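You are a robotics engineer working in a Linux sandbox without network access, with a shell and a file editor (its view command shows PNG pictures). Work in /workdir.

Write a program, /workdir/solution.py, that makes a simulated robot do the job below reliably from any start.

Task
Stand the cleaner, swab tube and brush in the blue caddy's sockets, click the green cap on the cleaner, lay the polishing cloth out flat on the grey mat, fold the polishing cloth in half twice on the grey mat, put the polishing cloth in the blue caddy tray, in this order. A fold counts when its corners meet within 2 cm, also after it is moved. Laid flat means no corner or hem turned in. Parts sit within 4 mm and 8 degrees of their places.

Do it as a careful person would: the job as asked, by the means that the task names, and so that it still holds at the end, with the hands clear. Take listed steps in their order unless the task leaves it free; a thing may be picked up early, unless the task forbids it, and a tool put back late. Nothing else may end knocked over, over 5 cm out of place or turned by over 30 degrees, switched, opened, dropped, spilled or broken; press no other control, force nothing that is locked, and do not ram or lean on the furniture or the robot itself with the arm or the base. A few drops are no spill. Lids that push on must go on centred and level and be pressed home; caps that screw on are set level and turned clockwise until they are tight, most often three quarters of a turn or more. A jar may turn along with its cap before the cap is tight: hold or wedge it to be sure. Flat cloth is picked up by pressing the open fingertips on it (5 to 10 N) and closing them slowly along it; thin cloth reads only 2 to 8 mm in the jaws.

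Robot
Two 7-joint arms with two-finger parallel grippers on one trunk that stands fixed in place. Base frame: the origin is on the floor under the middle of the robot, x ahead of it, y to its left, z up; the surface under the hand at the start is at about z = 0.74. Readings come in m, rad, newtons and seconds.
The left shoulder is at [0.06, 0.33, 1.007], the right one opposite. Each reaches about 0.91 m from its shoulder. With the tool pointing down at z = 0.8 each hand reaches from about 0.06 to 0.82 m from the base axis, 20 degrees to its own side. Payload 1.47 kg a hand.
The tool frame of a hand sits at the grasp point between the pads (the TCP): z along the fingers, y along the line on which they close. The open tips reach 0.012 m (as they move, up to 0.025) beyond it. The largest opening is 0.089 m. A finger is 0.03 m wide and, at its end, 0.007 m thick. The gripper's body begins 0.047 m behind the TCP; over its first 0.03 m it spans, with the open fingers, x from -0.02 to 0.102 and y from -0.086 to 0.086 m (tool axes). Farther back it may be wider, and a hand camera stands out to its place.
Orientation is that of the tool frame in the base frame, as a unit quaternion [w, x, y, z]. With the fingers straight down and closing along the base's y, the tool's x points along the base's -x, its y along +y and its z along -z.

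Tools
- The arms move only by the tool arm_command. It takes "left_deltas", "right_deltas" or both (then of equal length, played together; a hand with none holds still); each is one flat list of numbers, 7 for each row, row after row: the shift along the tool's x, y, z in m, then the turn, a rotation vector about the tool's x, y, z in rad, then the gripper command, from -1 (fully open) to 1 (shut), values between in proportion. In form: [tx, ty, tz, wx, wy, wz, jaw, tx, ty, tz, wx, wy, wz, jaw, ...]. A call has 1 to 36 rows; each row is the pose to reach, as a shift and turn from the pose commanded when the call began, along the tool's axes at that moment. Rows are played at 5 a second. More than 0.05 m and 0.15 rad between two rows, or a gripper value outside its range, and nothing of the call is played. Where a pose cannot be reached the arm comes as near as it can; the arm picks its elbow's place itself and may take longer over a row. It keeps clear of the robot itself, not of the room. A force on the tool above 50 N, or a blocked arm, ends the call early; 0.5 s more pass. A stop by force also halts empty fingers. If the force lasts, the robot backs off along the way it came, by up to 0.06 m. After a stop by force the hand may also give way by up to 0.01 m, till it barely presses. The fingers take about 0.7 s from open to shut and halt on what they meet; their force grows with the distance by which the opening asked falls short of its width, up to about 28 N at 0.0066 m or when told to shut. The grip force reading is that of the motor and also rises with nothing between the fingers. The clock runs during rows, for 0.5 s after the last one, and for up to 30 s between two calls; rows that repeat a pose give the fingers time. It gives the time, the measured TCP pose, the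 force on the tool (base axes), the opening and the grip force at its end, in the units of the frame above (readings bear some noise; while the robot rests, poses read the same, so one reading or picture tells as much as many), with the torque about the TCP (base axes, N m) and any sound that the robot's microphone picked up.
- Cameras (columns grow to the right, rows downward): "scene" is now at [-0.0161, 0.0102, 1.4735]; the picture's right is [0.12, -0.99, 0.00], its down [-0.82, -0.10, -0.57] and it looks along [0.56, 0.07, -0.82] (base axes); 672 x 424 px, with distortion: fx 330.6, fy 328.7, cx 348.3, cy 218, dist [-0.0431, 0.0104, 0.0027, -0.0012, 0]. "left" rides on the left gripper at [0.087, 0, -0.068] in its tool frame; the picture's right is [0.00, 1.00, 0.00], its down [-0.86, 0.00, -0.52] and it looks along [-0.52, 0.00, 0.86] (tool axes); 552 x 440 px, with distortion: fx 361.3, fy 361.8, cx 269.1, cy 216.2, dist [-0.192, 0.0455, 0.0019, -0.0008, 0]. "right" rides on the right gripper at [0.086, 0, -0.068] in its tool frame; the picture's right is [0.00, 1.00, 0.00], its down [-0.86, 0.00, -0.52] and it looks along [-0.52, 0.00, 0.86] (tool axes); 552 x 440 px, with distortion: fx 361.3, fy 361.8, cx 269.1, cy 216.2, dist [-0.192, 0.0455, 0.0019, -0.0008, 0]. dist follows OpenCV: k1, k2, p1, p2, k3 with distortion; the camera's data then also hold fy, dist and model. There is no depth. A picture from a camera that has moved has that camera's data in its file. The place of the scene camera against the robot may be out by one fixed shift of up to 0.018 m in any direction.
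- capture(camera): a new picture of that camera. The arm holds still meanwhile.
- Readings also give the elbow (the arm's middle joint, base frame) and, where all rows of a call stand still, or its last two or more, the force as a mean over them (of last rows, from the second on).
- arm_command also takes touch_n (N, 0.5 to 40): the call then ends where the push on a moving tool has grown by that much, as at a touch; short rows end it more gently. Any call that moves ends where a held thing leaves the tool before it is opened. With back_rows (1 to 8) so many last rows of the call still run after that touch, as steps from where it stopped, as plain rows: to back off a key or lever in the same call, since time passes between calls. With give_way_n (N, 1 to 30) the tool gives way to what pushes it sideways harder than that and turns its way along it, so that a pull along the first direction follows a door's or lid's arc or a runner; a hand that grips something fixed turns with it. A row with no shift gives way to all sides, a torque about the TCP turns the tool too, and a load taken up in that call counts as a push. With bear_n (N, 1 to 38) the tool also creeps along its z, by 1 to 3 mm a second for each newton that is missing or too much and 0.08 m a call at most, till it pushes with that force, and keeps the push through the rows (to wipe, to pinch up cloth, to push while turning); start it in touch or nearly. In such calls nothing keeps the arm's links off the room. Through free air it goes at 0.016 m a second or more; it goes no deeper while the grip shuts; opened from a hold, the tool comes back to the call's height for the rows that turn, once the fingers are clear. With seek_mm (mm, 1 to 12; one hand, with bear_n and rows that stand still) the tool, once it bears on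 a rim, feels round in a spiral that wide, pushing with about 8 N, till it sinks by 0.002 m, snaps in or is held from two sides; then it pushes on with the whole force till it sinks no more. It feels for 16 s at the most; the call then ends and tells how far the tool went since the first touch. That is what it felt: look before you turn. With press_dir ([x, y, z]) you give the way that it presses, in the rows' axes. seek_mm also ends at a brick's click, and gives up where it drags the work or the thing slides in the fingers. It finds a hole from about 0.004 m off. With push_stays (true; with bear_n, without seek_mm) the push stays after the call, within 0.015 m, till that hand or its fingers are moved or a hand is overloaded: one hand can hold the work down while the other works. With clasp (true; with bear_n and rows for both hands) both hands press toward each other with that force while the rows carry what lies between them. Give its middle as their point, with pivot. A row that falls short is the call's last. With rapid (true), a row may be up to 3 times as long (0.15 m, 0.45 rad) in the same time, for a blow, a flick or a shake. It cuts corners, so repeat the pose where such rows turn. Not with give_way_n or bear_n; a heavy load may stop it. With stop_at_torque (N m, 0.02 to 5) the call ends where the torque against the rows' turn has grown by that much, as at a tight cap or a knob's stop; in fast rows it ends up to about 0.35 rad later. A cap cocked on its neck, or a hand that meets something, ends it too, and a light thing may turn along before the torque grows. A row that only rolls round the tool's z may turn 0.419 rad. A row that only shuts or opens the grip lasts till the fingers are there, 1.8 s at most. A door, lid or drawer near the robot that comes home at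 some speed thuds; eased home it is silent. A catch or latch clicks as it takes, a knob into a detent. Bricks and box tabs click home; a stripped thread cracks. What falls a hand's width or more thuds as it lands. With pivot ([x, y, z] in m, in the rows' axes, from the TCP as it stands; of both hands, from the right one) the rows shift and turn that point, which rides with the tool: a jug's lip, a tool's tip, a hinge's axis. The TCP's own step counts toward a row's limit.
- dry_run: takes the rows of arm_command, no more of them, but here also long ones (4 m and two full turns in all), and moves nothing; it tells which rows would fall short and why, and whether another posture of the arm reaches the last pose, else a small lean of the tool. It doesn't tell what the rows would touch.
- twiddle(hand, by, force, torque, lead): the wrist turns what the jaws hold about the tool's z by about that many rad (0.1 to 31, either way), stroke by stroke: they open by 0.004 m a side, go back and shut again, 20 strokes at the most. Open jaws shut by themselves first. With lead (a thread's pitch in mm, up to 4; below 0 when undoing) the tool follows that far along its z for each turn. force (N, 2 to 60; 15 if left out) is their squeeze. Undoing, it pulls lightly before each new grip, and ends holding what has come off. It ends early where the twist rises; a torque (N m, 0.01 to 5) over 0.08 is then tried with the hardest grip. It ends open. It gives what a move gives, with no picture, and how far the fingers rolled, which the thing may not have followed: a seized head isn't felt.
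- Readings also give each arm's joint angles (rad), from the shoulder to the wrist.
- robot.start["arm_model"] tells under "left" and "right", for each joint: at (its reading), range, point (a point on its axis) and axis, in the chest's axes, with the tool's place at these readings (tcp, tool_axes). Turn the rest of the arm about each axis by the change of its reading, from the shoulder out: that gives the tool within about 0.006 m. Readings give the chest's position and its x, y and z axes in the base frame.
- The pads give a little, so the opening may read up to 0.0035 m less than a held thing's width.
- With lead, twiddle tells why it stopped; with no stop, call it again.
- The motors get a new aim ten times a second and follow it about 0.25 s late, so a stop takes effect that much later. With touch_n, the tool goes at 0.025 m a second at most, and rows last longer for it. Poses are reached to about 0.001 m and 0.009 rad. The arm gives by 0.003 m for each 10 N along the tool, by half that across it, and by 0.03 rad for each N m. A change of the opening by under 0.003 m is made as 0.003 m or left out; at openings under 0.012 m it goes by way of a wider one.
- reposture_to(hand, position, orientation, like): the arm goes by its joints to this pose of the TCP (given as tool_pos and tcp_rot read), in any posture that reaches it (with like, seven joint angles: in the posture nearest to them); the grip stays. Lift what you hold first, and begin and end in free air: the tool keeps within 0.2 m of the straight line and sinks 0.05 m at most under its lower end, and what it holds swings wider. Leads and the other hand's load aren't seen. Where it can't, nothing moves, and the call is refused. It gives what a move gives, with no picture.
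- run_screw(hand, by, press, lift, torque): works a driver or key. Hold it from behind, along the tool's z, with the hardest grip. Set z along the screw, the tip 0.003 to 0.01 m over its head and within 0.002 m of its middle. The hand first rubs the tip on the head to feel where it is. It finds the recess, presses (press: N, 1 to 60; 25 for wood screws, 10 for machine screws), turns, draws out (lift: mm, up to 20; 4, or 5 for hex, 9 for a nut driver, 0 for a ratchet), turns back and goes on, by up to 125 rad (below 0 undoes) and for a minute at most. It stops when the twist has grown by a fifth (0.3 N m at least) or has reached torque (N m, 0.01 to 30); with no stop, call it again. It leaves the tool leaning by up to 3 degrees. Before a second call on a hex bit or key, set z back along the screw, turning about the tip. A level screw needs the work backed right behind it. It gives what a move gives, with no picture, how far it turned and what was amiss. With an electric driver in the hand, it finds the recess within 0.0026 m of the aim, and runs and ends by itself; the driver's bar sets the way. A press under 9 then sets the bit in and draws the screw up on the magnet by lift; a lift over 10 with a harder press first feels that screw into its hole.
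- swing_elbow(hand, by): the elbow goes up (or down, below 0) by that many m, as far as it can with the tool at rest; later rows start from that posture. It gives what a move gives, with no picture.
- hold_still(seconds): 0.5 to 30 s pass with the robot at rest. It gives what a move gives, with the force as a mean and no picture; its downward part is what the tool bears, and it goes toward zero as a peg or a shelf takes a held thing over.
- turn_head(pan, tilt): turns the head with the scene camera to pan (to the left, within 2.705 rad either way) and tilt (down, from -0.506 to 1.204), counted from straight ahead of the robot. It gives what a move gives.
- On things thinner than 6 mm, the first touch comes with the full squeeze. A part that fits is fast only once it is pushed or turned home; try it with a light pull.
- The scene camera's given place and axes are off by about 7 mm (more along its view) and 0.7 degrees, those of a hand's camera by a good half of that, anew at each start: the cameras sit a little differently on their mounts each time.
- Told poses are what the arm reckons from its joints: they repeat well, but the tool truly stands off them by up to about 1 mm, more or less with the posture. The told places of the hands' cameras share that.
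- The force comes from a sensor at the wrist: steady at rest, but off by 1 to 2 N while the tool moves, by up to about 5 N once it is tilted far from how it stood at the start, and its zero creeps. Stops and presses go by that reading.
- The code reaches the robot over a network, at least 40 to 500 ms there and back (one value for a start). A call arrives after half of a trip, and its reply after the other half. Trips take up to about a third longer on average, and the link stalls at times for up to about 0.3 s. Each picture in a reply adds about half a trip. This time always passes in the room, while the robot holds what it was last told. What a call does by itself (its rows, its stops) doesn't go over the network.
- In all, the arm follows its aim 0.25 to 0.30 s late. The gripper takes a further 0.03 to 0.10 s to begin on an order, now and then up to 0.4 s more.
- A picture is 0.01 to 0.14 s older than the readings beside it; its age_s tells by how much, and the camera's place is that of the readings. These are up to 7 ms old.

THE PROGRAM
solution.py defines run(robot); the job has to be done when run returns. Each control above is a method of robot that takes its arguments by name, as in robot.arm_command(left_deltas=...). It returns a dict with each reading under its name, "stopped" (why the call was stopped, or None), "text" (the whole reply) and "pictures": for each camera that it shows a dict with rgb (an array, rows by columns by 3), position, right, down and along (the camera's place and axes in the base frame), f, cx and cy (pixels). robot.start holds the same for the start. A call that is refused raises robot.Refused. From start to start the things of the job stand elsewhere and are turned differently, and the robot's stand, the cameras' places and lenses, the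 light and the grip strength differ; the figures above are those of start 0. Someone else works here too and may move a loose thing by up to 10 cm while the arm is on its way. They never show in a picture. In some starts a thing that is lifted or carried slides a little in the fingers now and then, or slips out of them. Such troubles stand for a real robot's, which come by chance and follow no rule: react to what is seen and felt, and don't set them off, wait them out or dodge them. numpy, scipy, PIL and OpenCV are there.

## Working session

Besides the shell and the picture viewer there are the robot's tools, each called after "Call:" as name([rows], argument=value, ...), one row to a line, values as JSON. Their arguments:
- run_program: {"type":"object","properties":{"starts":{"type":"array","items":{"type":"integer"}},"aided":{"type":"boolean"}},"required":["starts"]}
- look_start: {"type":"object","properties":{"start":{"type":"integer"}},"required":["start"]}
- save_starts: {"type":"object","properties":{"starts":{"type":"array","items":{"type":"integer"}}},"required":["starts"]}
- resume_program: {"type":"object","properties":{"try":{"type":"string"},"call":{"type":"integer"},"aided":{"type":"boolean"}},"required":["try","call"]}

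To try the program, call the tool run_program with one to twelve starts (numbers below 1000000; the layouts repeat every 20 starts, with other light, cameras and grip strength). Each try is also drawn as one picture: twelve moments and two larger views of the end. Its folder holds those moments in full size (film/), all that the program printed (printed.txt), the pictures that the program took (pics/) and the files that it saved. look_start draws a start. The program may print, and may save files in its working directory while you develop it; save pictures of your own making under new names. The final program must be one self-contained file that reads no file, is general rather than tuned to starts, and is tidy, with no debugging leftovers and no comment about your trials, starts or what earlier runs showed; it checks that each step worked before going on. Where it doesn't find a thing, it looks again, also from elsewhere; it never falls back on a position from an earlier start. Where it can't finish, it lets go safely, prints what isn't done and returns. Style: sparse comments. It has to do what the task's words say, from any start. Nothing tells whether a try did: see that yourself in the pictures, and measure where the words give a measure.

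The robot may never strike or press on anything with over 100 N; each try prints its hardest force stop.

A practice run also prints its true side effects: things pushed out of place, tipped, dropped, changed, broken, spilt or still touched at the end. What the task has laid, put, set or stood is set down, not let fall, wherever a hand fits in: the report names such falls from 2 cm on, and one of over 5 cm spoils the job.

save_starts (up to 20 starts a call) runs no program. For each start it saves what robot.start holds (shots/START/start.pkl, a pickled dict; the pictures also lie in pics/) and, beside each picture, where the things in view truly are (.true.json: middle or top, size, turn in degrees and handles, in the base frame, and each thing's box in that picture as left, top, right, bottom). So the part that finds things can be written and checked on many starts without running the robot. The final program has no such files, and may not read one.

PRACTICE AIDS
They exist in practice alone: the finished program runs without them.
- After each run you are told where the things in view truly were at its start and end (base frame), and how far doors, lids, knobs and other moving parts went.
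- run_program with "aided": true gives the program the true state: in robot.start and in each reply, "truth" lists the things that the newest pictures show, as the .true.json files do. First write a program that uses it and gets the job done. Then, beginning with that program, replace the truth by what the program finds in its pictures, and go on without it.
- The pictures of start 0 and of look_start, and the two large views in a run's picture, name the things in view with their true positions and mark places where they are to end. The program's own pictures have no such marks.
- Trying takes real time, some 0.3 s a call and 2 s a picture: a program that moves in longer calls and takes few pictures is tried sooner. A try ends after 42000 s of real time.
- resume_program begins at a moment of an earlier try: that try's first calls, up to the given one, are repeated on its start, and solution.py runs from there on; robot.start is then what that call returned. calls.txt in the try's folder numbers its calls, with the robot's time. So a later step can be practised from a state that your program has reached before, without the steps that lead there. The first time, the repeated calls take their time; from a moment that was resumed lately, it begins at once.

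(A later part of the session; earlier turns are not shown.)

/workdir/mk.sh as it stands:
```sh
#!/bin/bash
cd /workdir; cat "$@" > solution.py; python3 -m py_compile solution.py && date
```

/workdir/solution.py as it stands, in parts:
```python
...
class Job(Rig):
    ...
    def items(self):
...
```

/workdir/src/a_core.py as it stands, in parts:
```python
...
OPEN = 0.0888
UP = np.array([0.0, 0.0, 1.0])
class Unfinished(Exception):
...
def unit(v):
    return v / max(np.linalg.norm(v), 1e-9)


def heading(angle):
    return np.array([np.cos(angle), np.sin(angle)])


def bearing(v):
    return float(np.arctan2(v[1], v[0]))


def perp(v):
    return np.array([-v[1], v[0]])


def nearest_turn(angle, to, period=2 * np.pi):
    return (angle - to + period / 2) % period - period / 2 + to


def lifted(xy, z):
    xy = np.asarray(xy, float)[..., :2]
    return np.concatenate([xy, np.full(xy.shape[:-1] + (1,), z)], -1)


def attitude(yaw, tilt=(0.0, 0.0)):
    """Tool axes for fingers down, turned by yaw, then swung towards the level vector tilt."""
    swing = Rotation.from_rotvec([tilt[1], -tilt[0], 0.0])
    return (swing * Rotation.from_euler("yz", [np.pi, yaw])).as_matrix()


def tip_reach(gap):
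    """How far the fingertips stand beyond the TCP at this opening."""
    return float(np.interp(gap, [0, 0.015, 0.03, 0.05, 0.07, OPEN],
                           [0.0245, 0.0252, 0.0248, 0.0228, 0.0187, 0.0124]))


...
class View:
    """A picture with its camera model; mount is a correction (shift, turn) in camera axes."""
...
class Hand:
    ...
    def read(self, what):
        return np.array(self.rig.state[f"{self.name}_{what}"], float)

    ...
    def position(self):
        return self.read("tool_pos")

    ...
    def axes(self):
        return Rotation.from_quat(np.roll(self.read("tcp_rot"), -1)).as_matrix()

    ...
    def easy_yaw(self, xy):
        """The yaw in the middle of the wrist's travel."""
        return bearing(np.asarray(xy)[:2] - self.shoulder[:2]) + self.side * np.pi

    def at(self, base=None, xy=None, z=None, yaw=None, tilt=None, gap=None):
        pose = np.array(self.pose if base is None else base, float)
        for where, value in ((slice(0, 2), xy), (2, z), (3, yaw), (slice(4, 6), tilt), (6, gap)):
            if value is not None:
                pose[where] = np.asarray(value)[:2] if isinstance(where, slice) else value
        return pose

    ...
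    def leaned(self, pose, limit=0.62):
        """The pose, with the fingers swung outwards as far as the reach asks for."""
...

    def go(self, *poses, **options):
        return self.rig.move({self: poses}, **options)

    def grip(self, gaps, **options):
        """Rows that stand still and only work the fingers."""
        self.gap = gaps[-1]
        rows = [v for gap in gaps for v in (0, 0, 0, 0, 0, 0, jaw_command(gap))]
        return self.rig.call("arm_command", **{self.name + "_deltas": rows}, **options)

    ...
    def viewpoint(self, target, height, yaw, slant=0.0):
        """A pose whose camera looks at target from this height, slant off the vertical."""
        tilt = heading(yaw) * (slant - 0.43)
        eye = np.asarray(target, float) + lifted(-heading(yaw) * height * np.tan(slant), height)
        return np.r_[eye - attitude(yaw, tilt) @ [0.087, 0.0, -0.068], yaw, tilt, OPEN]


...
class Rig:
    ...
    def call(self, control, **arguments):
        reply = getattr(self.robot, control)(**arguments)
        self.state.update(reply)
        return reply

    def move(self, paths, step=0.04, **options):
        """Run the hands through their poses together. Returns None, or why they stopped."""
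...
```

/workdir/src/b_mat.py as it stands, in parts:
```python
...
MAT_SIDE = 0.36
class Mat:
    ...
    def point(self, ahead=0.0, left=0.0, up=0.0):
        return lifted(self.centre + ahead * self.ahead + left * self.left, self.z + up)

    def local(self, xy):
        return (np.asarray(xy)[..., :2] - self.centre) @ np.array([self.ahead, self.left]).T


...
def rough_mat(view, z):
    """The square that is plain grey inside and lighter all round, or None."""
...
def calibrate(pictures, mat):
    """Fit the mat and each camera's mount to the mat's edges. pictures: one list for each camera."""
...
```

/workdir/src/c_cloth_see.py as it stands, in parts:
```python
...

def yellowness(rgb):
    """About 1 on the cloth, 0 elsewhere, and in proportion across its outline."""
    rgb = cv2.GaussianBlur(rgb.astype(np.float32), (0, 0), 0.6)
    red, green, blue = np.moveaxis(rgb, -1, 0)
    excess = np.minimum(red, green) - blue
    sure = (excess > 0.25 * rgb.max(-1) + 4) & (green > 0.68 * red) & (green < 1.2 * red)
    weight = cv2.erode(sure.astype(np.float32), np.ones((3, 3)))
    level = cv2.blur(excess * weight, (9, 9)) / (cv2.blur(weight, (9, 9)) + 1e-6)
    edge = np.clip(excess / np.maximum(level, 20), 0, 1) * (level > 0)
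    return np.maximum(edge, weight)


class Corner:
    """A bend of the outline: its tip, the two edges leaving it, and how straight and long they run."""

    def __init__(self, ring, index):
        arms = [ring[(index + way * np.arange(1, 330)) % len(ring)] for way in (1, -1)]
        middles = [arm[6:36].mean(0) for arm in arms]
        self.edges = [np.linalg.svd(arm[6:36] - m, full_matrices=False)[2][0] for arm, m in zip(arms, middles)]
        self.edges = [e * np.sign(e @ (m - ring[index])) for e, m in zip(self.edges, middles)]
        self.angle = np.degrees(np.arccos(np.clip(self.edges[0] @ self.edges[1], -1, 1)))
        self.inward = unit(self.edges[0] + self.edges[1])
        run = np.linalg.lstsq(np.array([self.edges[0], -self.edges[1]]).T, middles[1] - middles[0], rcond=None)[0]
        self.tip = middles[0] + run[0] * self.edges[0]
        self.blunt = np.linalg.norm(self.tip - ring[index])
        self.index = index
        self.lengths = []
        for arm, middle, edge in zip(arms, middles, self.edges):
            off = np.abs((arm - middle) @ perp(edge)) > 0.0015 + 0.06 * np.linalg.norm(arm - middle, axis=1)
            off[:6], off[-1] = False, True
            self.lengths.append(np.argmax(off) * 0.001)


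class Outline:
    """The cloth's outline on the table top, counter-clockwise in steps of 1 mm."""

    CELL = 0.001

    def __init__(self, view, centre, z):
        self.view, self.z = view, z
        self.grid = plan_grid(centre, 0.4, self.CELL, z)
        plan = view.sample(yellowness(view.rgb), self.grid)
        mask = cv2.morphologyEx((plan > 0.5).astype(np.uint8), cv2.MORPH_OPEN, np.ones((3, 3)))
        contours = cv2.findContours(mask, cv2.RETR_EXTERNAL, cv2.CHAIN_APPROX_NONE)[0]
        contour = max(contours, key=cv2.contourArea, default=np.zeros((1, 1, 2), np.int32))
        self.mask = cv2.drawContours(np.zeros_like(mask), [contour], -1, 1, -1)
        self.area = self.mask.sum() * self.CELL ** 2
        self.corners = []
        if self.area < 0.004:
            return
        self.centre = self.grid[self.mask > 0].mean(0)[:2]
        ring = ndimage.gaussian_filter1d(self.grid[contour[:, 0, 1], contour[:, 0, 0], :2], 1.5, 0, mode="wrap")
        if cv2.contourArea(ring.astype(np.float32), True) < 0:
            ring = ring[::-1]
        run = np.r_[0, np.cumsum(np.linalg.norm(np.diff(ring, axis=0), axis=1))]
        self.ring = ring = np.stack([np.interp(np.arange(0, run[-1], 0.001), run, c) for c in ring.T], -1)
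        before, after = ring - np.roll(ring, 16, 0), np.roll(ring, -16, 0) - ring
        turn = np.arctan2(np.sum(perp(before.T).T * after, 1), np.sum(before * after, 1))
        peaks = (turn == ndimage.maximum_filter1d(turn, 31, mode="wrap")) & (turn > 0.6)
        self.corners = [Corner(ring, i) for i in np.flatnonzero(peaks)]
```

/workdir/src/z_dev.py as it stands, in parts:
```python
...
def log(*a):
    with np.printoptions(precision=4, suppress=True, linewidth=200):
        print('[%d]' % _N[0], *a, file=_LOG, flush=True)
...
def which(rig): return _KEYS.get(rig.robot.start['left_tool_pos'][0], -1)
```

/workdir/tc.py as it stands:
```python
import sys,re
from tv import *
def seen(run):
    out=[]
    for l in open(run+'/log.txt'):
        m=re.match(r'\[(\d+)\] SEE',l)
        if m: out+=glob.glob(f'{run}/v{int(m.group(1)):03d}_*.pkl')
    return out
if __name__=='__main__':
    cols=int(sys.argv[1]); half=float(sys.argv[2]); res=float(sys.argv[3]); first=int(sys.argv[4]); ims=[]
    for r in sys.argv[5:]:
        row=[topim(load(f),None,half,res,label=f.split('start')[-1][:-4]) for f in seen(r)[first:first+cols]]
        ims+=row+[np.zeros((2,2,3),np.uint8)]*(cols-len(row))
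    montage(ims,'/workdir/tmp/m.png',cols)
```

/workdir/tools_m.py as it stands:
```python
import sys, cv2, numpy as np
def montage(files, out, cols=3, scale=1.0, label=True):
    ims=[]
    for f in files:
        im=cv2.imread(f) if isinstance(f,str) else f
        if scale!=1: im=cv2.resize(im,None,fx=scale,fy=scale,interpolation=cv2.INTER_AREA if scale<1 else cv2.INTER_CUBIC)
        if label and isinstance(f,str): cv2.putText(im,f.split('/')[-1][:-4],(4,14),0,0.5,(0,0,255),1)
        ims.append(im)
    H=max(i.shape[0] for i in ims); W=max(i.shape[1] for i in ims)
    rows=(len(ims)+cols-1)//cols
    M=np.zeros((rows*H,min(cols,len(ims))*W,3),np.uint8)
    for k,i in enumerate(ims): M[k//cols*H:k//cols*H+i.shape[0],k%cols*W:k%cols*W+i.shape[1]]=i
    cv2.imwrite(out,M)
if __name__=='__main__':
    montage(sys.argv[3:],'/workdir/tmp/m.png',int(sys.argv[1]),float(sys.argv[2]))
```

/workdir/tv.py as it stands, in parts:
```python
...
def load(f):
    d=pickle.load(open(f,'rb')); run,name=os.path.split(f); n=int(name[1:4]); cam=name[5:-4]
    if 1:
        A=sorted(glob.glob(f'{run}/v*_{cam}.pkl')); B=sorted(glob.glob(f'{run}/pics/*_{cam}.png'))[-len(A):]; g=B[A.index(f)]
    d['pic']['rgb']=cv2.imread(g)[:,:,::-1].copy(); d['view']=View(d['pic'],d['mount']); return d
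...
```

View /workdir/tmp/m.png

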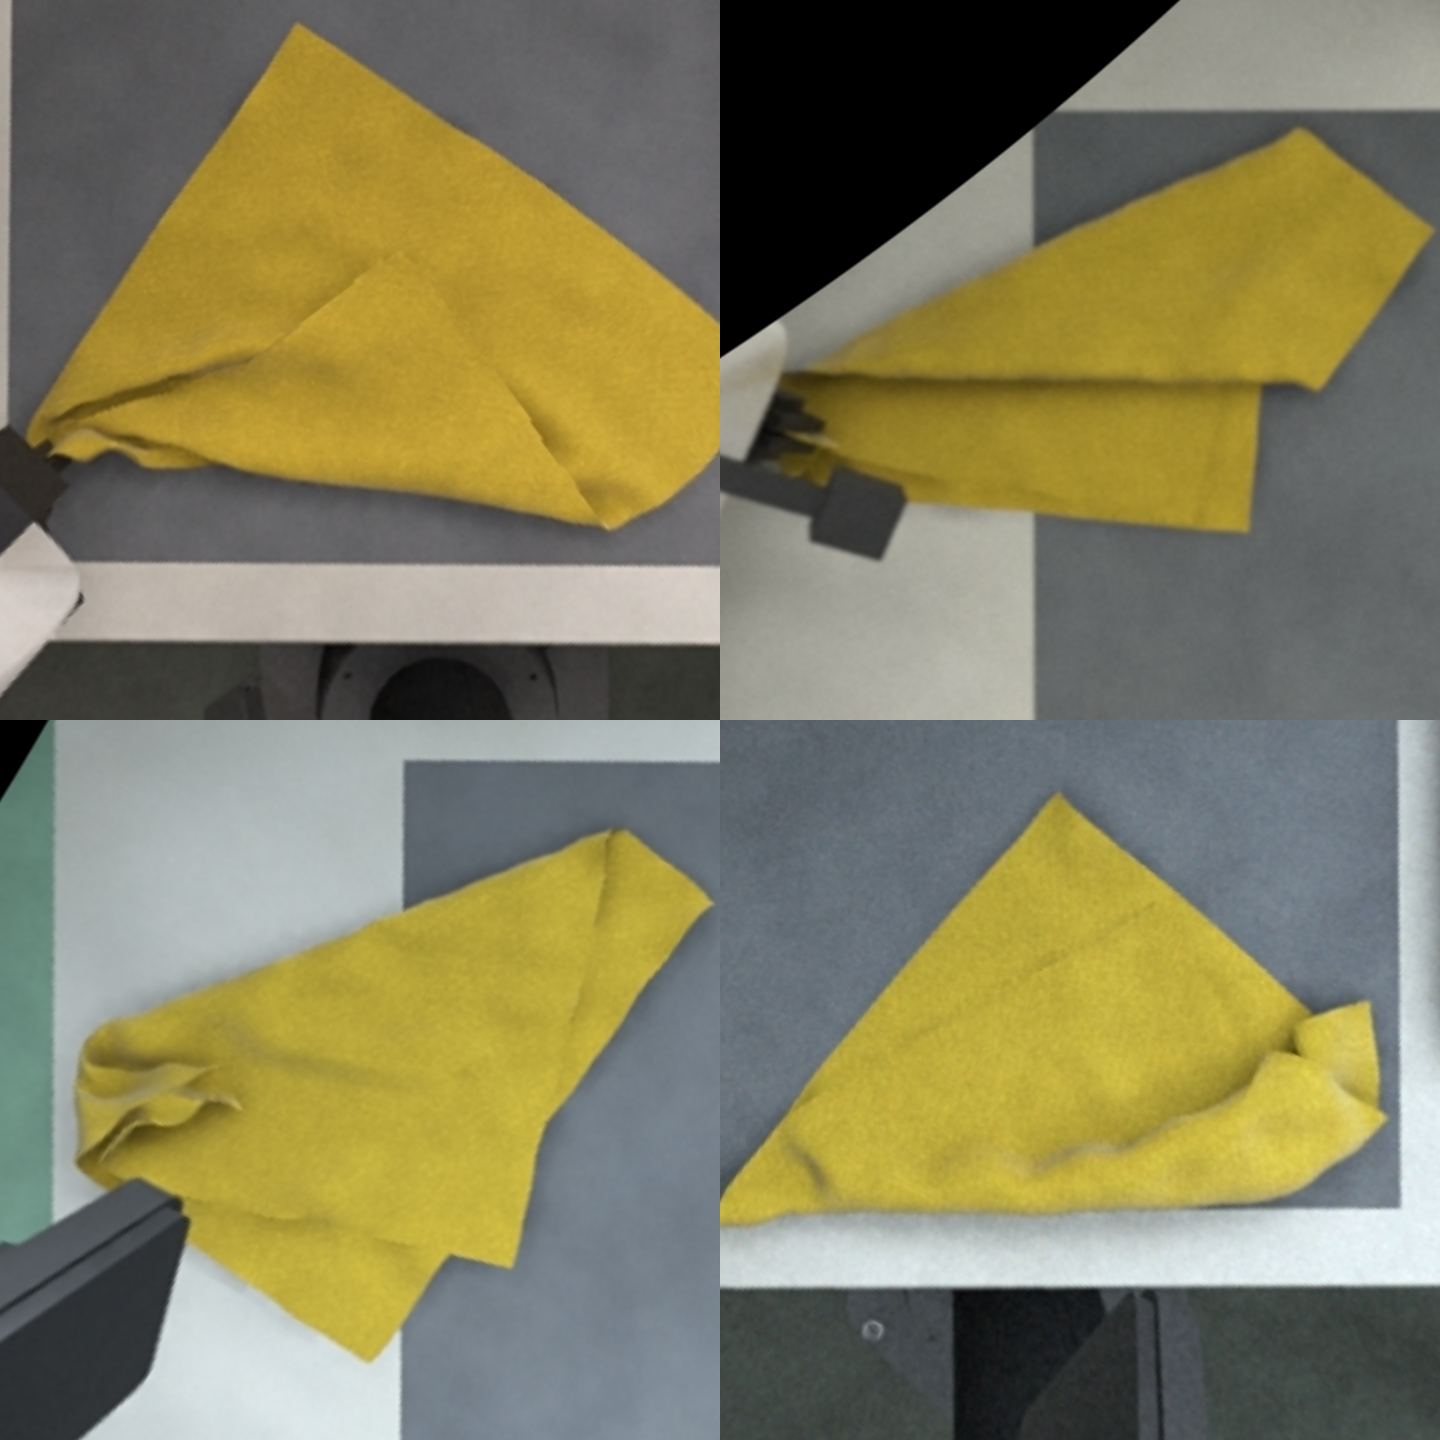

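```bash
cd /workdir; python - <<'E'
import json,glob,pickle,numpy as np
for i in range(20):
    t={x['name']:x for x in json.load(open(f'shots/{i}/pics/000_scene.true.json'))['things']}
    m=np.array(t['grey mat']['top'][:2]); c=np.array(t['polishing cloth']['centre'][:2]) if 'polishing cloth' in t else m
    R=np.array([.06,-.33]); L=np.array([.06,.33])
    print(i,m,np.round(c-m,2),'farR %.2f farL %.2f midR %.2f'%(np.linalg.norm(m+[.1,-.12]-R),np.linalg.norm(m+[.1,.12]-L),np.linalg.norm(m-R)))
d=[]
for f in glob.glob('runs/006*/v1*.pkl'):
    C=np.array(pickle.load(open(f,'rb'))['truth']['polishing cloth']['own_corners'])
    d+=[np.linalg.norm(C[k]-C[k-1]) for k in range(4)]
print(np.round(np.sort(d)[-25:],3))
E
grep -E "MAT|END cleaner cap" -A1 runs/006_start5/log.txt | cut -c1-150; sed -n '/SEE/,$p' runs/006_start5/log.txt | cut -c1-110 | head -24
```

```text
0 [0.52 0.04] [0.02 0.22] farR 0.61 farL 0.59 midR 0.59
1 [ 0.52 -0.01] [-0.05  0.22] farR 0.59 farL 0.60 midR 0.56
2 [0.52 0.14] [-0.04  0.22] farR 0.66 farL 0.56 midR 0.66
3 [ 0.47 -0.01] [0.03 0.24] farR 0.55 farL 0.56 midR 0.52
4 [0.52 0.04] [0.04 0.25] farR 0.61 farL 0.59 midR 0.59
5 [ 0.47 -0.01] [-0.02  0.25] farR 0.55 farL 0.56 midR 0.52
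6 [0.52 0.04] [0.04 0.22] farR 0.61 farL 0.59 midR 0.59
7 [0.57 0.09] [0.01 0.22] farR 0.68 farL 0.62 midR 0.66
8 [0.52 0.04] [0.01 0.23] farR 0.61 farL 0.59 midR 0.59
9 [0.52 0.04] [-0.06  0.23] farR 0.61 farL 0.59 midR 0.59
10 [ 0.52 -0.06] [-0.03  0.23] farR 0.58 farL 0.62 midR 0.53
11 [0.52 0.09] [0.   0.25] farR 0.64 farL 0.57 midR 0.62
12 [ 0.57 -0.06] [-0.   0.2] farR 0.63 farL 0.67 midR 0.58
13 [0.52 0.14] [-0.01  0.25] farR 0.66 farL 0.56 midR 0.66
14 [0.57 0.04] [0.05 0.22] farR 0.66 farL 0.63 midR 0.63
15 [ 0.47 -0.01] [0.05 0.24] farR 0.55 farL 0.56 midR 0.52
16 [0.52 0.04] [0.03 0.24] farR 0.61 farL 0.59 midR 0.59
17 [ 0.52 -0.06] [0.05 0.21] farR 0.58 farL 0.62 midR 0.53
18 [0.62 0.09] [0.08 0.26] farR 0.72 farL 0.67 midR 0.70
19 [0.57 0.09] [-0.02  0.21] farR 0.68 farL 0.62 midR 0.66
[0.256 0.258 0.259 0.261 0.262 0.263 0.264 0.265 0.266 0.267 0.269 0.272
 0.274 0.275 0.277 0.28  0.283 0.287 0.287 0.289 0.294 0.294 0.295 0.295
 0.296]
[19] MAT [ 0.4687 -0.0105] 0.7412562945049854 -0.0036555655698888474 [ 0.0069  0.0021 -0.0011  0.0016 -0.0137  0.005 ] [0.0008 0.0026 0.004  0.0028 0.
[20]   . r t41 r101 [ 0.263 -0.286  1.063 -2.598  0.375  0.217  0.089] w 0.0889 F [ 0.4  0.8 -0.1]   
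--
[101] END cleaner cap {'name': 'cleaner cap', 'centre': [0.604, -0.247, 0.837], 'size': [0.029, 0.029, 0.029], 'yaw': 104.0, 'tilt': 0, 'foot_top_z': 
[102]   . r t143 r470 [ 0.381 -0.371  1.02  -2.704  0.004 -0.001  0.089] w 0.0885 F [ 0.  -0.5 -0.2]   
[104] SEE area 0.0245 []
[104] ANY
[105]   . l t148 r480 [ 0.562  0.257  0.777  3.21   0.    -0.006  0.036] w 0.0365 F [-0.1 -0.1  0.9]   
[106]   . l t149 r486 [ 0.562  0.258  0.767  3.208  0.002 -0.004  0.036] w 0.0365 F [0.1 0.1 1.6] {'touch_n': 
[107]   . l t153 r543 [ 0.562  0.258  0.767  3.206 -0.004  0.002  0.036] w 0.0023 F [-0.1  0.2  4. ]   
[108]   . l t154 r561 [ 0.561  0.258  0.793  3.206 -0.004  0.002  0.   ] w 0.0023 F [-0.3  0.  -0.1]   
[108] PINCH [0.0023]
[109]   . l t158 r598 [ 0.488 -0.13   1.143  3.204  0.15  -0.164  0.   ] w 0.0023 F [0.2 0.2 0.1]   
[110]   . l t163 r658 [ 0.488  0.281  0.787  3.212 -0.006  0.002  0.   ] w 0.0023 F [-0.1 -0.6  0.1]   
[110] KITE 0.0023
[111]   . l t165 r678 [ 0.488  0.28   0.88   3.212 -0.006  0.002  0.04 ] w 0.0395 F [-0.2  0.1  0.1]   
[112]   . l t168 r683 [ 0.426  0.068  1.083  2.518  0.348 -0.248  0.089] w 0.0889 F [0.2 0.3 0.3]   
[113]   pic left [[0.414, 0.003, 0.744], [0.4, 0.059, 0.742], [0.547, 0.242, 0.741], [0.442, 0.104, 0.767]] 0.
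[113] SEE area 0.0295 [0, 2]
[113] SINGLE 0
[114]   . l t170 r691 [ 0.409  0.036  0.776  1.673  0.    -0.003  0.036] w 0.0365 F [-0.4  0.2  0. ]   
[115]   . l t172 r708 [ 0.41   0.035  0.766  1.673  0.    -0.003  0.036] w 0.0365 F [-0.3  0.2  1.2] {'touch_n
[116]   . l t176 r755 [ 0.41   0.035  0.766  1.673  0.004 -0.001  0.036] w 0.0023 F [0.1 0.5 3.7]   
[117]   . l t177 r764 [0.41  0.036 0.793 1.673 0.003 0.    0.   ] w 0.0023 F [-0.1  0.   0.1]   
[117] PINCH [0.0023]
[118]   . l t181 r799 [ 0.488 -0.131  1.181  1.675  0.203 -0.215  0.   ] w 0.0023 F [-0.1  0.2 -0.2]   
[119]   . l t186 r866 [ 0.492  0.278  0.785  1.667  0.004 -0.001  0.   ] w 0.0023 F [-0.3  0.  -0.1]   
[119] KITE 0.0023
[120]   . r t189 r904 [ 0.432  0.004  1.083 -2.413  0.318  0.285  0.089] w 0.0885 F [ 0.2  0.1 -0.2]   
```

```bash
cd /workdir; ls runs/006_start18/pics | grep scene; ls runs/006_start0/pics | grep scene;  ls runs/006_start1/pics | grep scene; python - <<'E'
import glob,cv2
from tools_m import montage
ims=[cv2.imread(sorted(glob.glob(f'runs/006_start{s}/pics/*scene.png'))[-1])[60:400,130:560] for s in (0,1,18)]
montage(ims,'tmp/m.png',3,1.4)
E
```

```text
000_scene.json
000_scene.png
165_scene.json
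165_scene.png
000_scene.json
000_scene.png
167_scene.json
167_scene.png
000_scene.json
000_scene.png
157_scene.json
157_scene.png
```

View /workdir/tmp/m.png

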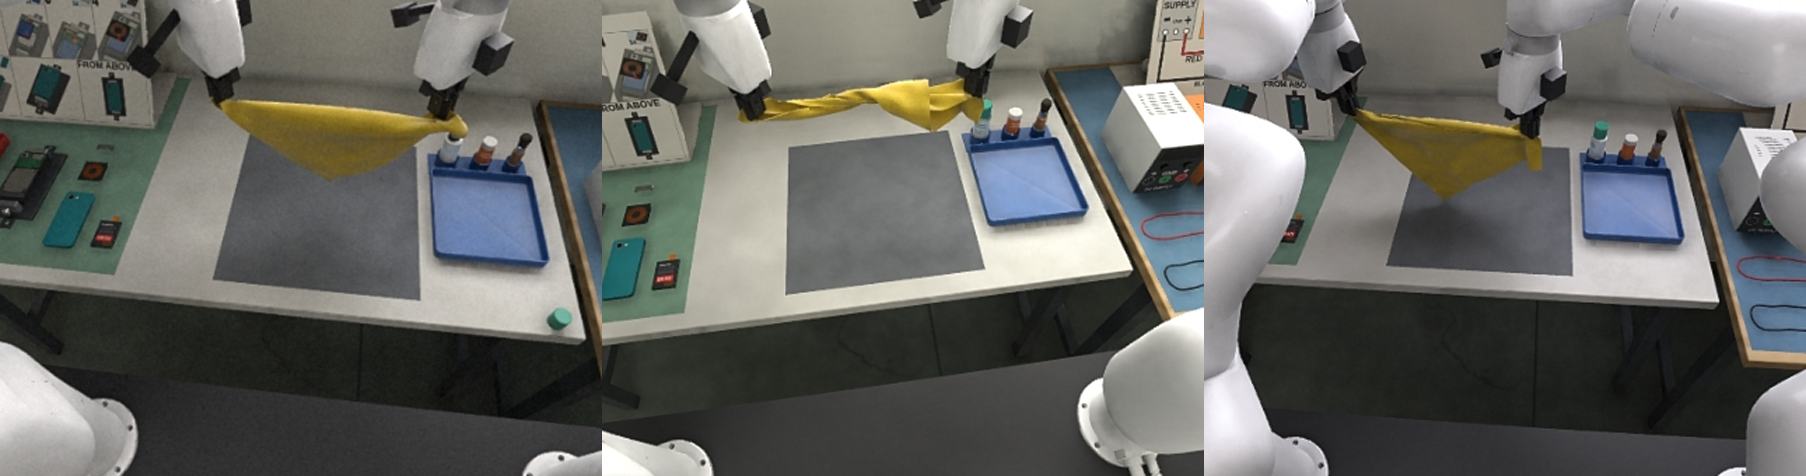

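```bash
cd /workdir
python - <<'E'
import re
s=open('src/c_cloth_see.py').read()
a=s.index('class Corner:'); b=s.index('class Outline:')
s=s[:a]+'''class Corner:
    """A bend of the outline: its tip, the two edges leaving it, and where they stop running straight."""

    def __init__(self, ring, index):
        arms = [ring[(index + way * np.arange(1, 330)) % len(ring)] for way in (1, -1)]
        middles = [arm[6:36].mean(0) for arm in arms]
        self.edges = [np.linalg.svd(arm[6:36] - m, full_matrices=False)[2][0] for arm, m in zip(arms, middles)]
        self.edges = [e * np.sign(e @ (m - ring[index])) for e, m in zip(self.edges, middles)]
        self.angle = np.degrees(np.arccos(np.clip(self.edges[0] @ self.edges[1], -1, 1)))
        self.inward = unit(self.edges[0] + self.edges[1])
        run = np.linalg.lstsq(np.array([self.edges[0], -self.edges[1]]).T, middles[1] - middles[0], rcond=None)[0]
        self.tip = ring[index]
        self.blunt = np.linalg.norm(middles[0] + run[0] * self.edges[0] - self.tip)
        self.ends = []
        for arm in arms:
            for n in range(12, len(arm), 3):
                if np.abs((arm[6:n] - arm[6]) @ perp(unit(arm[n] - arm[6]))).max() > 0.002 + 0.00002 * n:
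                    break
            self.ends.append(arm[n - 5])
        self.lengths = [np.linalg.norm(end - self.tip) for end in self.ends]
        self.square = 72 < self.angle < 108 and min(self.lengths) > 0.03 and self.blunt < 0.008


'''+s[b:]
s=s.replace('def yellowness','CLOTH_SIDE = 0.30\n\n\ndef yellowness')
s+='''
    def farthest(self, origin):
        return self.ring[np.argmax(np.linalg.norm(self.ring - origin, axis=1))]

    def corner_near(self, xy, within=0.025):
        near = [c for c in self.corners if np.linalg.norm(c.tip - xy) < within]
        return min(near, key=lambda c: np.linalg.norm(c.tip - xy), default=None)

    def hems(self):
        """Pairs of square corners that one whole hem joins."""
        square = [c for c in self.corners if c.square]
        return [(a, b) for a in square for b in square
                if -0.03 < np.linalg.norm(b.tip - a.tip) - CLOTH_SIDE < 0.012
                and min(a.edges[0] @ unit(b.tip - a.tip), b.edges[1] @ unit(a.tip - b.tip)) > 0.96]

    def box(self):
        """Corners of the smallest rectangle round the outline."""
        return cv2.boxPoints(cv2.minAreaRect(self.ring.astype(np.float32) * 1000)) / 1000.0
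'''
open('src/c_cloth_see.py','w').write(s)
s=open('src/a_core.py').read()
s=s.replace('''    def go(self, *poses, **options):''','''    def tips_at(self, point, yaw, gap, tilt=(0.0, 0.0), limit=0.63):
        """A pose within reach that has the fingertips at this point."""
        reach = tip_reach(gap)
        pose = self.leaned(np.r_[point + reach * UP, yaw, tilt, gap], limit)
        pose[:3] = point - reach * attitude(yaw, pose[4:6])[:, 2]
        return pose

    @property
    def tips(self):
        return self.position + tip_reach(self.width) * self.axes[:, 2]

    def go(self, *poses, **options):''')
open('src/a_core.py','w').write(s)
E
cat > src/d_bench.py <<'E'


# ---------------------------------------------------------------- the bench

class Bench(Rig):
    """The robot at its bench: knows the mat, and where the hands wait."""

    mat = None

    def parked(self, hand):
        return hand.at(xy=(0.38, self.mat.centre[1] + hand.side * 0.36), z=1.02, yaw=hand.side * 2.7,
                       tilt=(0, 0), gap=OPEN)

    def park(self, *hands):
        self.move({h: [h.at(z=max(h.position[2], 0.95)), self.parked(h)] for h in hands})

    def survey(self):
        self.mat = rough_mat(View(self.state['pictures']['scene']), 0.74)
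        self.park(*self.hands)
        shots = []
        for h in self.hands:
            shots.append([])
            for turn, height, slant in ((0, 0.42, 0.1), (-1.3, 0.40, 0.35), (0.0, 0.30, 0.45), (1.3, 0.34, 0.0)):
                m = self.mat.point()
                h.go(h.leaned(h.viewpoint(m, height, h.easy_yaw(m) + turn * h.side, slant)))
                v = h.look(); shots[-1].append(v.picture)
                if len(shots[0]) == 1: self.mat = rough_mat(v, 0.74)
            spot = self.mat.point(0.0, -0.03)
            h.go(h.tips_at(spot + 0.02 * UP, h.easy_yaw(spot), 0.0))
            h.go(h.tips_at(spot - 0.01 * UP, h.easy_yaw(spot), 0.0), step=0.003, touch_n=3)
            top = h.tips[2] + 0.0003 * h.read('force')[2]; log('TOUCH', top)
            self.park(h)
        self.mat, mounts = calibrate(shots, self.mat)
        self.left.mount, self.right.mount = mounts
        log('MAT', self.mat.centre, self.mat.z, self.mat.angle, *mounts)
        self.mat.z = 0.74
E
cat > src/e_cloth.py <<'E'


# ---------------------------------------------------------------- handling the cloth

PINCH_GAP = 0.036


class Spot:
    """Where to pinch, and the direction of the ridge that the pinch raises."""

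    def __init__(self, xy, ridge):
        self.xy, self.ridge = np.asarray(xy, float), unit(np.asarray(ridge, float))


def corner_spot(corner):
    return Spot(corner.tip + (0.03 if corner.angle > 72 else 0.04) * corner.inward, corner.inward)


def tip_spot(outline, tip):
    inward = unit(outline.ring[np.linalg.norm(outline.ring - tip, axis=1) < 0.06].mean(0) - tip)
    return Spot(tip + 0.032 * inward, inward)


def hem_spot(corner, k):
    along = unit(corner.ends[k] - corner.tip)
    inward = perp(along) * (1 - 2 * k)
    return Spot(corner.tip + np.clip(corner.lengths[k] - 0.03, 0.045, 0.11) * along + 0.014 * inward, inward)


class Cloth:
    def __init__(self, bench):
        self.bench, self.mat = bench, bench.mat
        self.left, self.right = bench.hands
        self.where = self.mat.point(0, 0.2)[:2]
        self.press = 0.002

    def look(self, hand, where=None):
        where = self.where if where is None else where[:2]
        for _ in range(3):
            aim = lifted(where - 0.05 * self.mat.ahead, self.mat.z)
            yaw = nearest_turn(self.mat.angle + np.pi, hand.easy_yaw(aim))
            hand.go(hand.at(z=max(hand.position[2], self.mat.z + 0.14)),
                    hand.leaned(hand.viewpoint(aim, 0.45, yaw, 0.12)))
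            outline = Outline(hand.look(), where, self.mat.z + 0.001)
            if not outline.corners:
                raise Unfinished("the cloth is not in sight")
            self.where = outline.centre
            if np.abs(self.mat.local(self.where) - self.mat.local(where)).max() < 0.07:
                break
            where = self.where
        return outline

    def pinch(self, spots, turn=0.0, draw=0.0):
        """Press the open fingertips on the spots and close them. turn is how far the wrists must turn later."""
        poses = {}
        for hand, spot in spots.items():
            others = sum((unit(s.xy - spot.xy) for s in spots.values()), np.zeros(2))
            easy = hand.easy_yaw(spot.xy) - turn / 2
            yaw = min((nearest_turn(bearing(way * spot.ridge), easy) for way in (1, -1)),
                      key=lambda y: abs(y - easy) - 1.2 * heading(y) @ others
                      + 9 * (abs(y - easy) + abs(turn) / 2 > 2.5))
            poses[hand] = hand.tips_at(lifted(spot.xy, self.mat.z), yaw, PINCH_GAP, limit=0.64), others
        self.bench.move({h: [h.at(p, z=p[2] + 0.1), h.at(p, z=p[2] + 0.012)] for h, (p, _) in poses.items()})
        for hand, (pose, _) in poses.items():
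            hand.go(hand.at(pose, z=pose[2] - 0.004), step=0.004, touch_n=3)
        self.bench.move({h: [h.at(xy=h.position[:2] + draw * t * others, z=h.position[2] - self.press,
                                  gap=PINCH_GAP * (1 - t)) for t in (0, 0, 0.15, 0.3, 0.45, 0.6, 0.8, 1, 1, 1)]
                         for h, (_, others) in poses.items()})
        self.bench.move({h: [h.at(z=h.position[2] + 0.03)] for h in spots}, step=0.015)
        log('PINCH', [h.width for h in spots])
        return all(hand.width > 0.0008 for hand in spots)

    def release(self, *hands, gap=0.045):
        self.bench.move({h: [h.at(gap=gap * t) for t in (0.25, 0.5, 0.75, 1, 1)]
                         + [h.at(gap=gap, z=h.position[2] + 0.02), h.at(gap=gap, z=self.mat.z + 0.15)] for h in hands})

    def trail(self, yaws, places, way, length, drag, tilt=0.0, low=0.004):
        """Lower the hanging cloth while drawing it along, so that it trails behind the places."""
        def poses(back, up, lean=0.0):
            return {h: h.tips_at(places[h] + lifted(-back * way, up), yaws[h], 0.0, -lean * way) for h in yaws}
        full = length + drag
        start = poses(full, length + 0.04)
        self.bench.move({h: [h.at(z=max(h.position[2], self.mat.z + 0.75 * length)), start[h], start[h]] for h in yaws})
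        path = [poses(full, length + 0.012), poses(full - 0.05, length - 0.025),
                poses(0.03, low + 0.014, tilt), poses(0.0, low, tilt)]
        if self.bench.move({h: [p[h] for p in path] for h in yaws}, step=0.025):
            self.bench.move({h: [path[-1][h]] for h in yaws})

    def draw_out(self, spot):
        """Hang the cloth from one spot and lay it out at full length. The left hand keeps hold."""
        if not self.pinch({self.left: spot}):
            return False
        yaw = nearest_turn(self.mat.angle, self.left.pose[3], np.pi)
        self.trail({self.left: yaw}, {self.left: self.mat.point(-0.01, 0.29)}, self.mat.left, 0.39, 0.02, low=0.015)
        self.where = self.mat.point(-0.01, 0.08)[:2]
        return self.left.width > 0.0008

    def stretch(self, left, length):
        """Lift the cloth with both hands and pull it taut across the mat. Returns their yaws and half the span."""
        line = self.left.tips[:2] - self.right.tips[:2]
        turn = nearest_turn(bearing(self.mat.left) - bearing(line), 0.0)
        yaws = {h: h.pose[3] + turn for h in self.bench.hands}

        def poses(span, ahead=-0.03):
            return {h: h.tips_at(self.mat.point(ahead, left + h.side * span / 2, length + 0.05), yaws[h], 0.0)
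                    for h in yaws}
        span = min(np.linalg.norm(line) - 0.01, 0.24)
        self.bench.move({h: [h.at(z=self.mat.z + 0.15), p] for h, p in poses(span).items()})
        if SHAKE and span > 0.2:
            self.bench.move({h: [poses(span, a)[h] for a in (0.03, -0.09, 0.03, -0.09, -0.03)] for h in yaws}, step=0.048)
        self.bench.move({h: [p] for h, p in poses(0.42).items()}, step=0.008, touch_n=3)
        span = np.linalg.norm(self.left.tips - self.right.tips) - 0.006
        log('SPAN', span, self.left.width, self.right.width); self.bench.call('capture', camera='scene')
        return yaws, span / 2

    def by_hands(self, a, b):
        """Share two spots out between the hands, with the turn that brings their line across the mat."""
        a, b = sorted((a, b), key=lambda s: -self.mat.local(s.xy)[1])
        return {self.left: a, self.right: b}, nearest_turn(bearing(self.mat.left) - bearing(a.xy - b.xy), 0.0)

    def open_up(self):
        """Both hands hold the cloth somewhere: lay it so that its lowest corners come out."""
        yaws, half = self.stretch(0.06, 0.27)
        self.trail(yaws, {h: self.mat.point(0.12, 0.24 - half + h.side * half) for h in yaws}, self.mat.ahead, 0.26, 0.04,
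                   low=0.01)
        self.where = self.mat.point(0.02, 0.06)[:2]

    def lay_by_hem(self, a, b, inside):
        spots, turn = self.by_hands(a, b)
        ahead = np.sign(perp(spots[self.left].xy - spots[self.right].xy) @ (inside - a.xy))
        if self.pinch(spots, turn, draw=0.012):
            yaws, half = self.stretch(0.0, 0.29)
            self.trail(yaws, {h: self.mat.point(0.126 * ahead, h.side * half) for h in yaws}, ahead * self.mat.ahead,
                       0.28, 0.05, low=LOW)
            self.where = self.mat.centre

    def is_flat(self, outline):
        hems = outline.hems()
        return (len(hems) == 4 and outline.area > 0.95 * CLOTH_SIDE ** 2 and all(a.blunt < 0.006 for a, _ in hems)
                and np.abs(self.mat.local(outline.ring)).max() < MAT_SIDE / 2)

    def tail_spot(self, outline, head):
        """A point on a hem near the end opposite head, well off the line between the two."""
        tail = outline.farthest(head)
        line = unit(tail - head)
        options = [hem_spot(c, k) for c in outline.corners for k in (0, 1)
                   if np.linalg.norm(c.tip - tail) < 0.03 and c.lengths[k] > 0.05]
        return max(options, key=lambda s: abs((s.xy - head) @ perp(line)), default=None)

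    def spread(self):
        last = None
        for _ in range(9):
            outline = self.look(self.left)
            log('SEE area %.4f' % outline.area, [(int(c.angle), int(1000 * c.blunt), [int(100 * l) for l in c.lengths]) for c in outline.corners if c.angle < 125], len(outline.hems()))
            if self.is_flat(outline):
                return outline
            if _tm.time() - _T0 > BUDGET: break
            hems = outline.hems()
            runs = [(c, k, outline.corner_near(c.ends[k])) for c in outline.corners for k in (0, 1)
                    if c.square and c.lengths[k] > 0.21]
            runs = [r for r in runs if r[2] is None or r[2].angle > 48]
            if hems:
                a, b = max(hems, key=lambda p: abs(self.mat.left @ (p[0].tip - p[1].tip)) - 10 * max(p[0].blunt, p[1].blunt))
                last = 'hem'; log('ACT', last)
                self.lay_by_hem(corner_spot(a), corner_spot(b), a.tip + 0.1 * a.inward)
            elif runs and last != 'run':
                c, k, end = max(runs, key=lambda r: min(r[2].angle if r[2] else 90, 90) + 100 * r[0].lengths[r[1]])
                along = unit(c.ends[k] - c.tip); inward = perp(along) * (1 - 2 * k)
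                other = corner_spot(end) if end and end.angle < 110 else Spot(c.ends[k] - 0.03 * along + 0.014 * inward, inward)
                last = 'run'; log('ACT', last)
                self.lay_by_hem(corner_spot(c), other, c.tip + 0.1 * c.inward)
            else:
                square = [hem_spot(c, int(np.argmax(c.lengths))) for c in outline.corners if c.square and max(c.lengths) > 0.07 and last]
                last = 'draw'; log('ACT', last, len(square))
                if self.draw_out(max(square, key=lambda s: s.xy[1]) if square else tip_spot(outline, outline.farthest(outline.centre))):
                    head = self.left.tips[:2]
                    outline = self.look(self.right, self.mat.point(0, 0.02)); log('SEE tail')
                    spot = self.tail_spot(outline, head) if not square else tip_spot(outline, outline.farthest(head))
                    if spot and self.pinch({self.right: spot}):
                        self.open_up()
            self.release(*[h for h in self.bench.hands if h.gap == 0])
            self.bench.park(self.right)
        raise Unfinished("the cloth is not laid flat")

    def fold_once(self, outline):
        tips = [a.tip for a, _ in outline.hems()]
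        sides = sorted(outline.hems(), key=lambda p: self.mat.local(p[0].tip + p[1].tip - self.mat.centre)[1])
        a, b = [(p[0].tip + p[1].tip) / 2 for p in (sides[0], sides[-1])]
        spots, turn = self.by_hands(Spot(a + 0.018 * unit(b - a), b - a), Spot(b + 0.018 * unit(a - b), b - a))
        if self.pinch(spots, turn):
            half = np.linalg.norm(self.left.tips - self.right.tips) / 2
            self.trail({h: h.pose[3] + turn for h in spots}, {h: self.mat.point(-0.06, h.side * half) for h in spots},
                       -self.mat.ahead, 0.135, 0.04, tilt=0.3, low=0.006)
        self.release(*spots, gap=0.03)
        self.bench.park(self.right)
        self.where = self.mat.centre

    def fold_again(self, outline):
        box = outline.box(); hand = self.right
        short = min(box[1] - box[0], box[2] - box[1], key=np.linalg.norm)
        if self.pinch({hand: Spot(box.mean(0), short)}):
            yaw = nearest_turn(self.mat.angle, hand.pose[3], np.pi)
            self.trail({hand: yaw}, {hand: self.mat.point(0, -0.06)}, -self.mat.left, 0.135, 0.04, tilt=0.3, low=0.008)
        self.release(hand, gap=0.03)

    def stow(self, outline, tray):
        box = outline.box(); hand = self.right
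        edge = min(((box[k] + box[k - 1]) / 2 for k in range(4)), key=lambda p: self.mat.local(p)[1])
        inward = unit(box.mean(0) - edge)
        if self.pinch({hand: Spot(edge + 0.03 * inward, perp(inward))}):
            yaw = hand.pose[3]
            yaw = nearest_turn(self.mat.angle + np.pi / 2, hand.easy_yaw(tray) - 0.5, np.pi)
            hand.go(hand.at(z=self.mat.z + 0.2))
            self.trail({hand: yaw}, {hand: lifted(tray - 0.05 * self.mat.ahead, self.mat.z + 0.004)}, -self.mat.ahead,
                       0.115, 0.015, low=0.012)
        self.release(hand, gap=0.03)
E
cat > exp/e6.py <<'E'

def quick_items(j):
    h, z0 = j.right, j.mat.z
    tray = np.array(TRUTH['blue caddy tray']['top'])[:2]
    for name, dy, grip_z, wid, syaw in (('screen cleaner', 0.066, 0.062, 0.034, -np.pi), ('swab tube', -0.002, 0.060, 0.028, -1.5 * np.pi), ('dust brush', -0.064, 0.060, 0.023, -1.5 * np.pi), ('cleaner cap', 0.066, 0.031, 0.029, -np.pi)):
        s = tray + [0.128, dy]; lean = 0.0; cap = name == 'cleaner cap'
        while h.stretch(np.r_[s, z0 + (0.16 if cap else 0.12), syaw, -lean * heading(syaw), 0]) > 0.635 and lean < 0.4: lean += 0.05
        p = np.array(TRUTH[name]['centre'])[:2]
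        others = [np.array(TRUTH[n]['centre'])[:2] - p for n in ('screen cleaner', 'swab tube', 'dust brush', 'cleaner cap') if n != name and n in TRUTH]
        def clear(yaw): return min([np.hypot(max(abs(o @ heading(yaw)) - 0.015, 0), max(abs(o @ perp(heading(yaw))) - 0.05, 0)) for o in others] + [0.05]) - 0.002 * abs(yaw - syaw)
        yaw = max(h.easy_yaw(p) + np.linspace(-1.9, 1.9, 39), key=clear)
        top = h.at(xy=p, z=z0 + 0.15, yaw=yaw, tilt=-lean * heading(yaw), gap=wid + 0.025)
        h.go(h.at(z=max(h.position[2], z0 + 0.17)), top); h.look()
        p = np.array(TRUTH[name]['centre'])[:2]; top[:2] = p
        h.go(top, h.at(top, z=z0 + grip_z)); h.grip([wid + 0.01, wid + 0.003, wid - 0.004, 0, 0]); hz = h.position[2] - z0
        over = h.at(xy=s, z=z0 + hz + (0.109 if cap else 0.038), yaw=syaw, tilt=-lean * heading(syaw))
        h.go(h.at(z=z0 + hz + 0.125), h.at(over, xy=s - [0.08, 0], z=z0 + hz + 0.125), h.at(over, z=over[2] + 0.015), over)
        h.go(over)
        h.go(h.at(over, z=z0 + hz + (0.06 if cap else -0.002)), step=0.004, touch_n=4)
        d = h.position[2] - z0 - hz; log('SEAT', name, d)
        if cap: h.grip([0] * 12, bear_n=30); h.go(h.at(z=h.position[2] + 0.002))
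        elif d > 0.008:
            r = h.grip([0] * 6, bear_n=10, seek_mm=4); log('SEEK', h.position[2] - z0 - hz, h.position[:2] - tray, repr(r['text'][-300:]))
        h.grip([wid + 0.012] * 3); h.go(h.at(z=z0 + 0.16))
    h.go(h.leaned(h.viewpoint(lifted(tray + [0.05, 0], z0), 0.3, -np.pi, 0.2))); h.look()
    log('ITEMS', [np.array(TRUTH[n]['centre']) - np.r_[TRUTH['blue caddy tray']['top'][:2], 0] for n in ('screen cleaner', 'swab tube', 'dust brush', 'cleaner cap')])
    j.park(h)
    return tray
def gaps(tag):
    C = np.array(TRUTH['polishing cloth']['own_corners']); log('SEE', tag, np.round([1000 * np.linalg.norm(C[k] - C[k - 1]) for k in range(4)]), np.round([1000 * np.linalg.norm(C[k] - C[k - 2]) for k in range(2)]))
BUDGET = 2100
def run(robot):
    global SHAKE, LOW
    j = Bench(robot); k = which(j); SHAKE = k % 2; LOW = (0.004, -0.001)[k // 2 % 2]
    try:
        j.survey(); tray = quick_items(j)
        c = Cloth(j); o = c.spread()
        c.fold_once(o); o = c.look(c.left); gaps('fold1'); j.park(c.left)
        c.fold_again(o); o = c.look(c.right); gaps('fold2')
        c.stow(o, tray); o = c.look(c.right, tray); gaps('tray')
    except Exception:
        import traceback; log(traceback.format_exc())
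E
cat > build.sh <<'E'
#!/bin/bash
./mk.sh src/a_core.py src/b_mat.py src/c_*.py src/d_*.py src/e_*.py "$@"
E
chmod +x build.sh; ./build.sh src/z_dev.py exp/e6.py; python -c "import solution"; rm -f log.txt
python - <<'E'
import sys; sys.path.insert(0,'.')
from tc import *
import solution as S
for r in sorted(glob.glob('runs/006_start*')):
    for f in seen(r)[1:]:
        d=load(f); o=S.Outline(d['view'],d['truth']['polishing cloth']['centre'],0.741); C=np.array(d['truth']['polishing cloth']['own_corners'])
        print(f[14:-4],[(int(c.angle),int(1000*c.blunt),[int(100*l) for l in c.lengths],int(1000*np.linalg.norm(C[:,:2]-c.tip,axis=1).min())) for c in o.corners if c.square],len(o.hems()))
E
rm -f log.txt
```

```text
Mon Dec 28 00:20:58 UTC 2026
0/v113_left [(106, 1, [3, 26], 76), (88, 3, [6, 5], 1), (100, 4, [4, 3], 45)] 0
0/v121_left [(76, 2, [11, 4], 2), (103, 5, [4, 3], 54), (105, 1, [4, 26], 76)] 0
0/v129_right [(91, 1, [6, 5], 0), (88, 3, [7, 8], 12)] 0
0/v140_right [(92, 0, [22, 16], 1)] 0
0/v144_left [(89, 1, [27, 17], 3)] 0
1/v113_left [] 0
1/v121_right [(91, 1, [7, 17], 1), (94, 1, [8, 9], 2)] 0
1/v133_right [(96, 1, [4, 3], 1)] 0
1/v137_left [(97, 1, [4, 3], 1)] 0
18/v112_right [(89, 1, [4, 5], 2)] 0
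18/v120_left [(88, 1, [4, 5], 1), (80, 6, [4, 3], 64)] 0
18/v128_right [(95, 2, [9, 18], 1)] 0
18/v139_right [(94, 2, [27, 8], 2), (89, 1, [24, 28], 0)] 1
18/v147_left [(75, 2, [4, 7], 20)] 0
2/v113_left [(105, 1, [12, 24], 129), (87, 1, [13, 12], 4), (99, 0, [5, 6], 4)] 0
2/v121_right [(106, 1, [4, 8], 4), (106, 1, [3, 15], 48)] 0
2/v125_left [(102, 1, [4, 9], 3)] 0
2/v134_left [(96, 2, [16, 13], 55), (99, 4, [5, 4], 96)] 0
2/v141_left [(98, 2, [6, 4], 96), (96, 2, [16, 13], 54)] 0
4/v113_left [(92, 0, [4, 16], 2)] 0
4/v121_right [] 0
4/v125_left [(106, 3, [4, 32], 75)] 0
4/v134_left [(91, 2, [5, 15], 1), (92, 3, [6, 10], 2)] 1
4/v144_left [(90, 1, [7, 3], 1), (82, 2, [6, 17], 2)] 0
5/v113_left [(87, 1, [18, 8], 3), (98, 1, [4, 18], 90), (102, 0, [4, 7], 4)] 0
5/v121_right [(88, 1, [5, 8], 1)] 0
5/v125_left [(88, 1, [5, 8], 1)] 0
5/v134_left [] 0
5/v143_left [(102, 5, [5, 25], 3)] 0
7/v113_left [(88, 1, [7, 12], 4), (106, 4, [12, 7], 61)] 0
7/v121_right [(77, 0, [3, 21], 9)] 0
7/v125_left [(78, 1, [3, 22], 6)] 0
7/v134_left [(88, 3, [7, 12], 2), (101, 2, [6, 30], 89)] 0
8/v113_left [(87, 3, [3, 3], 1)] 0
8/v121_right [(85, 5, [5, 4], 128)] 0
8/v125_left [(91, 3, [5, 3], 123)] 0
8/v134_left [(87, 1, [20, 4], 2), (97, 1, [12, 20], 76)] 0
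```

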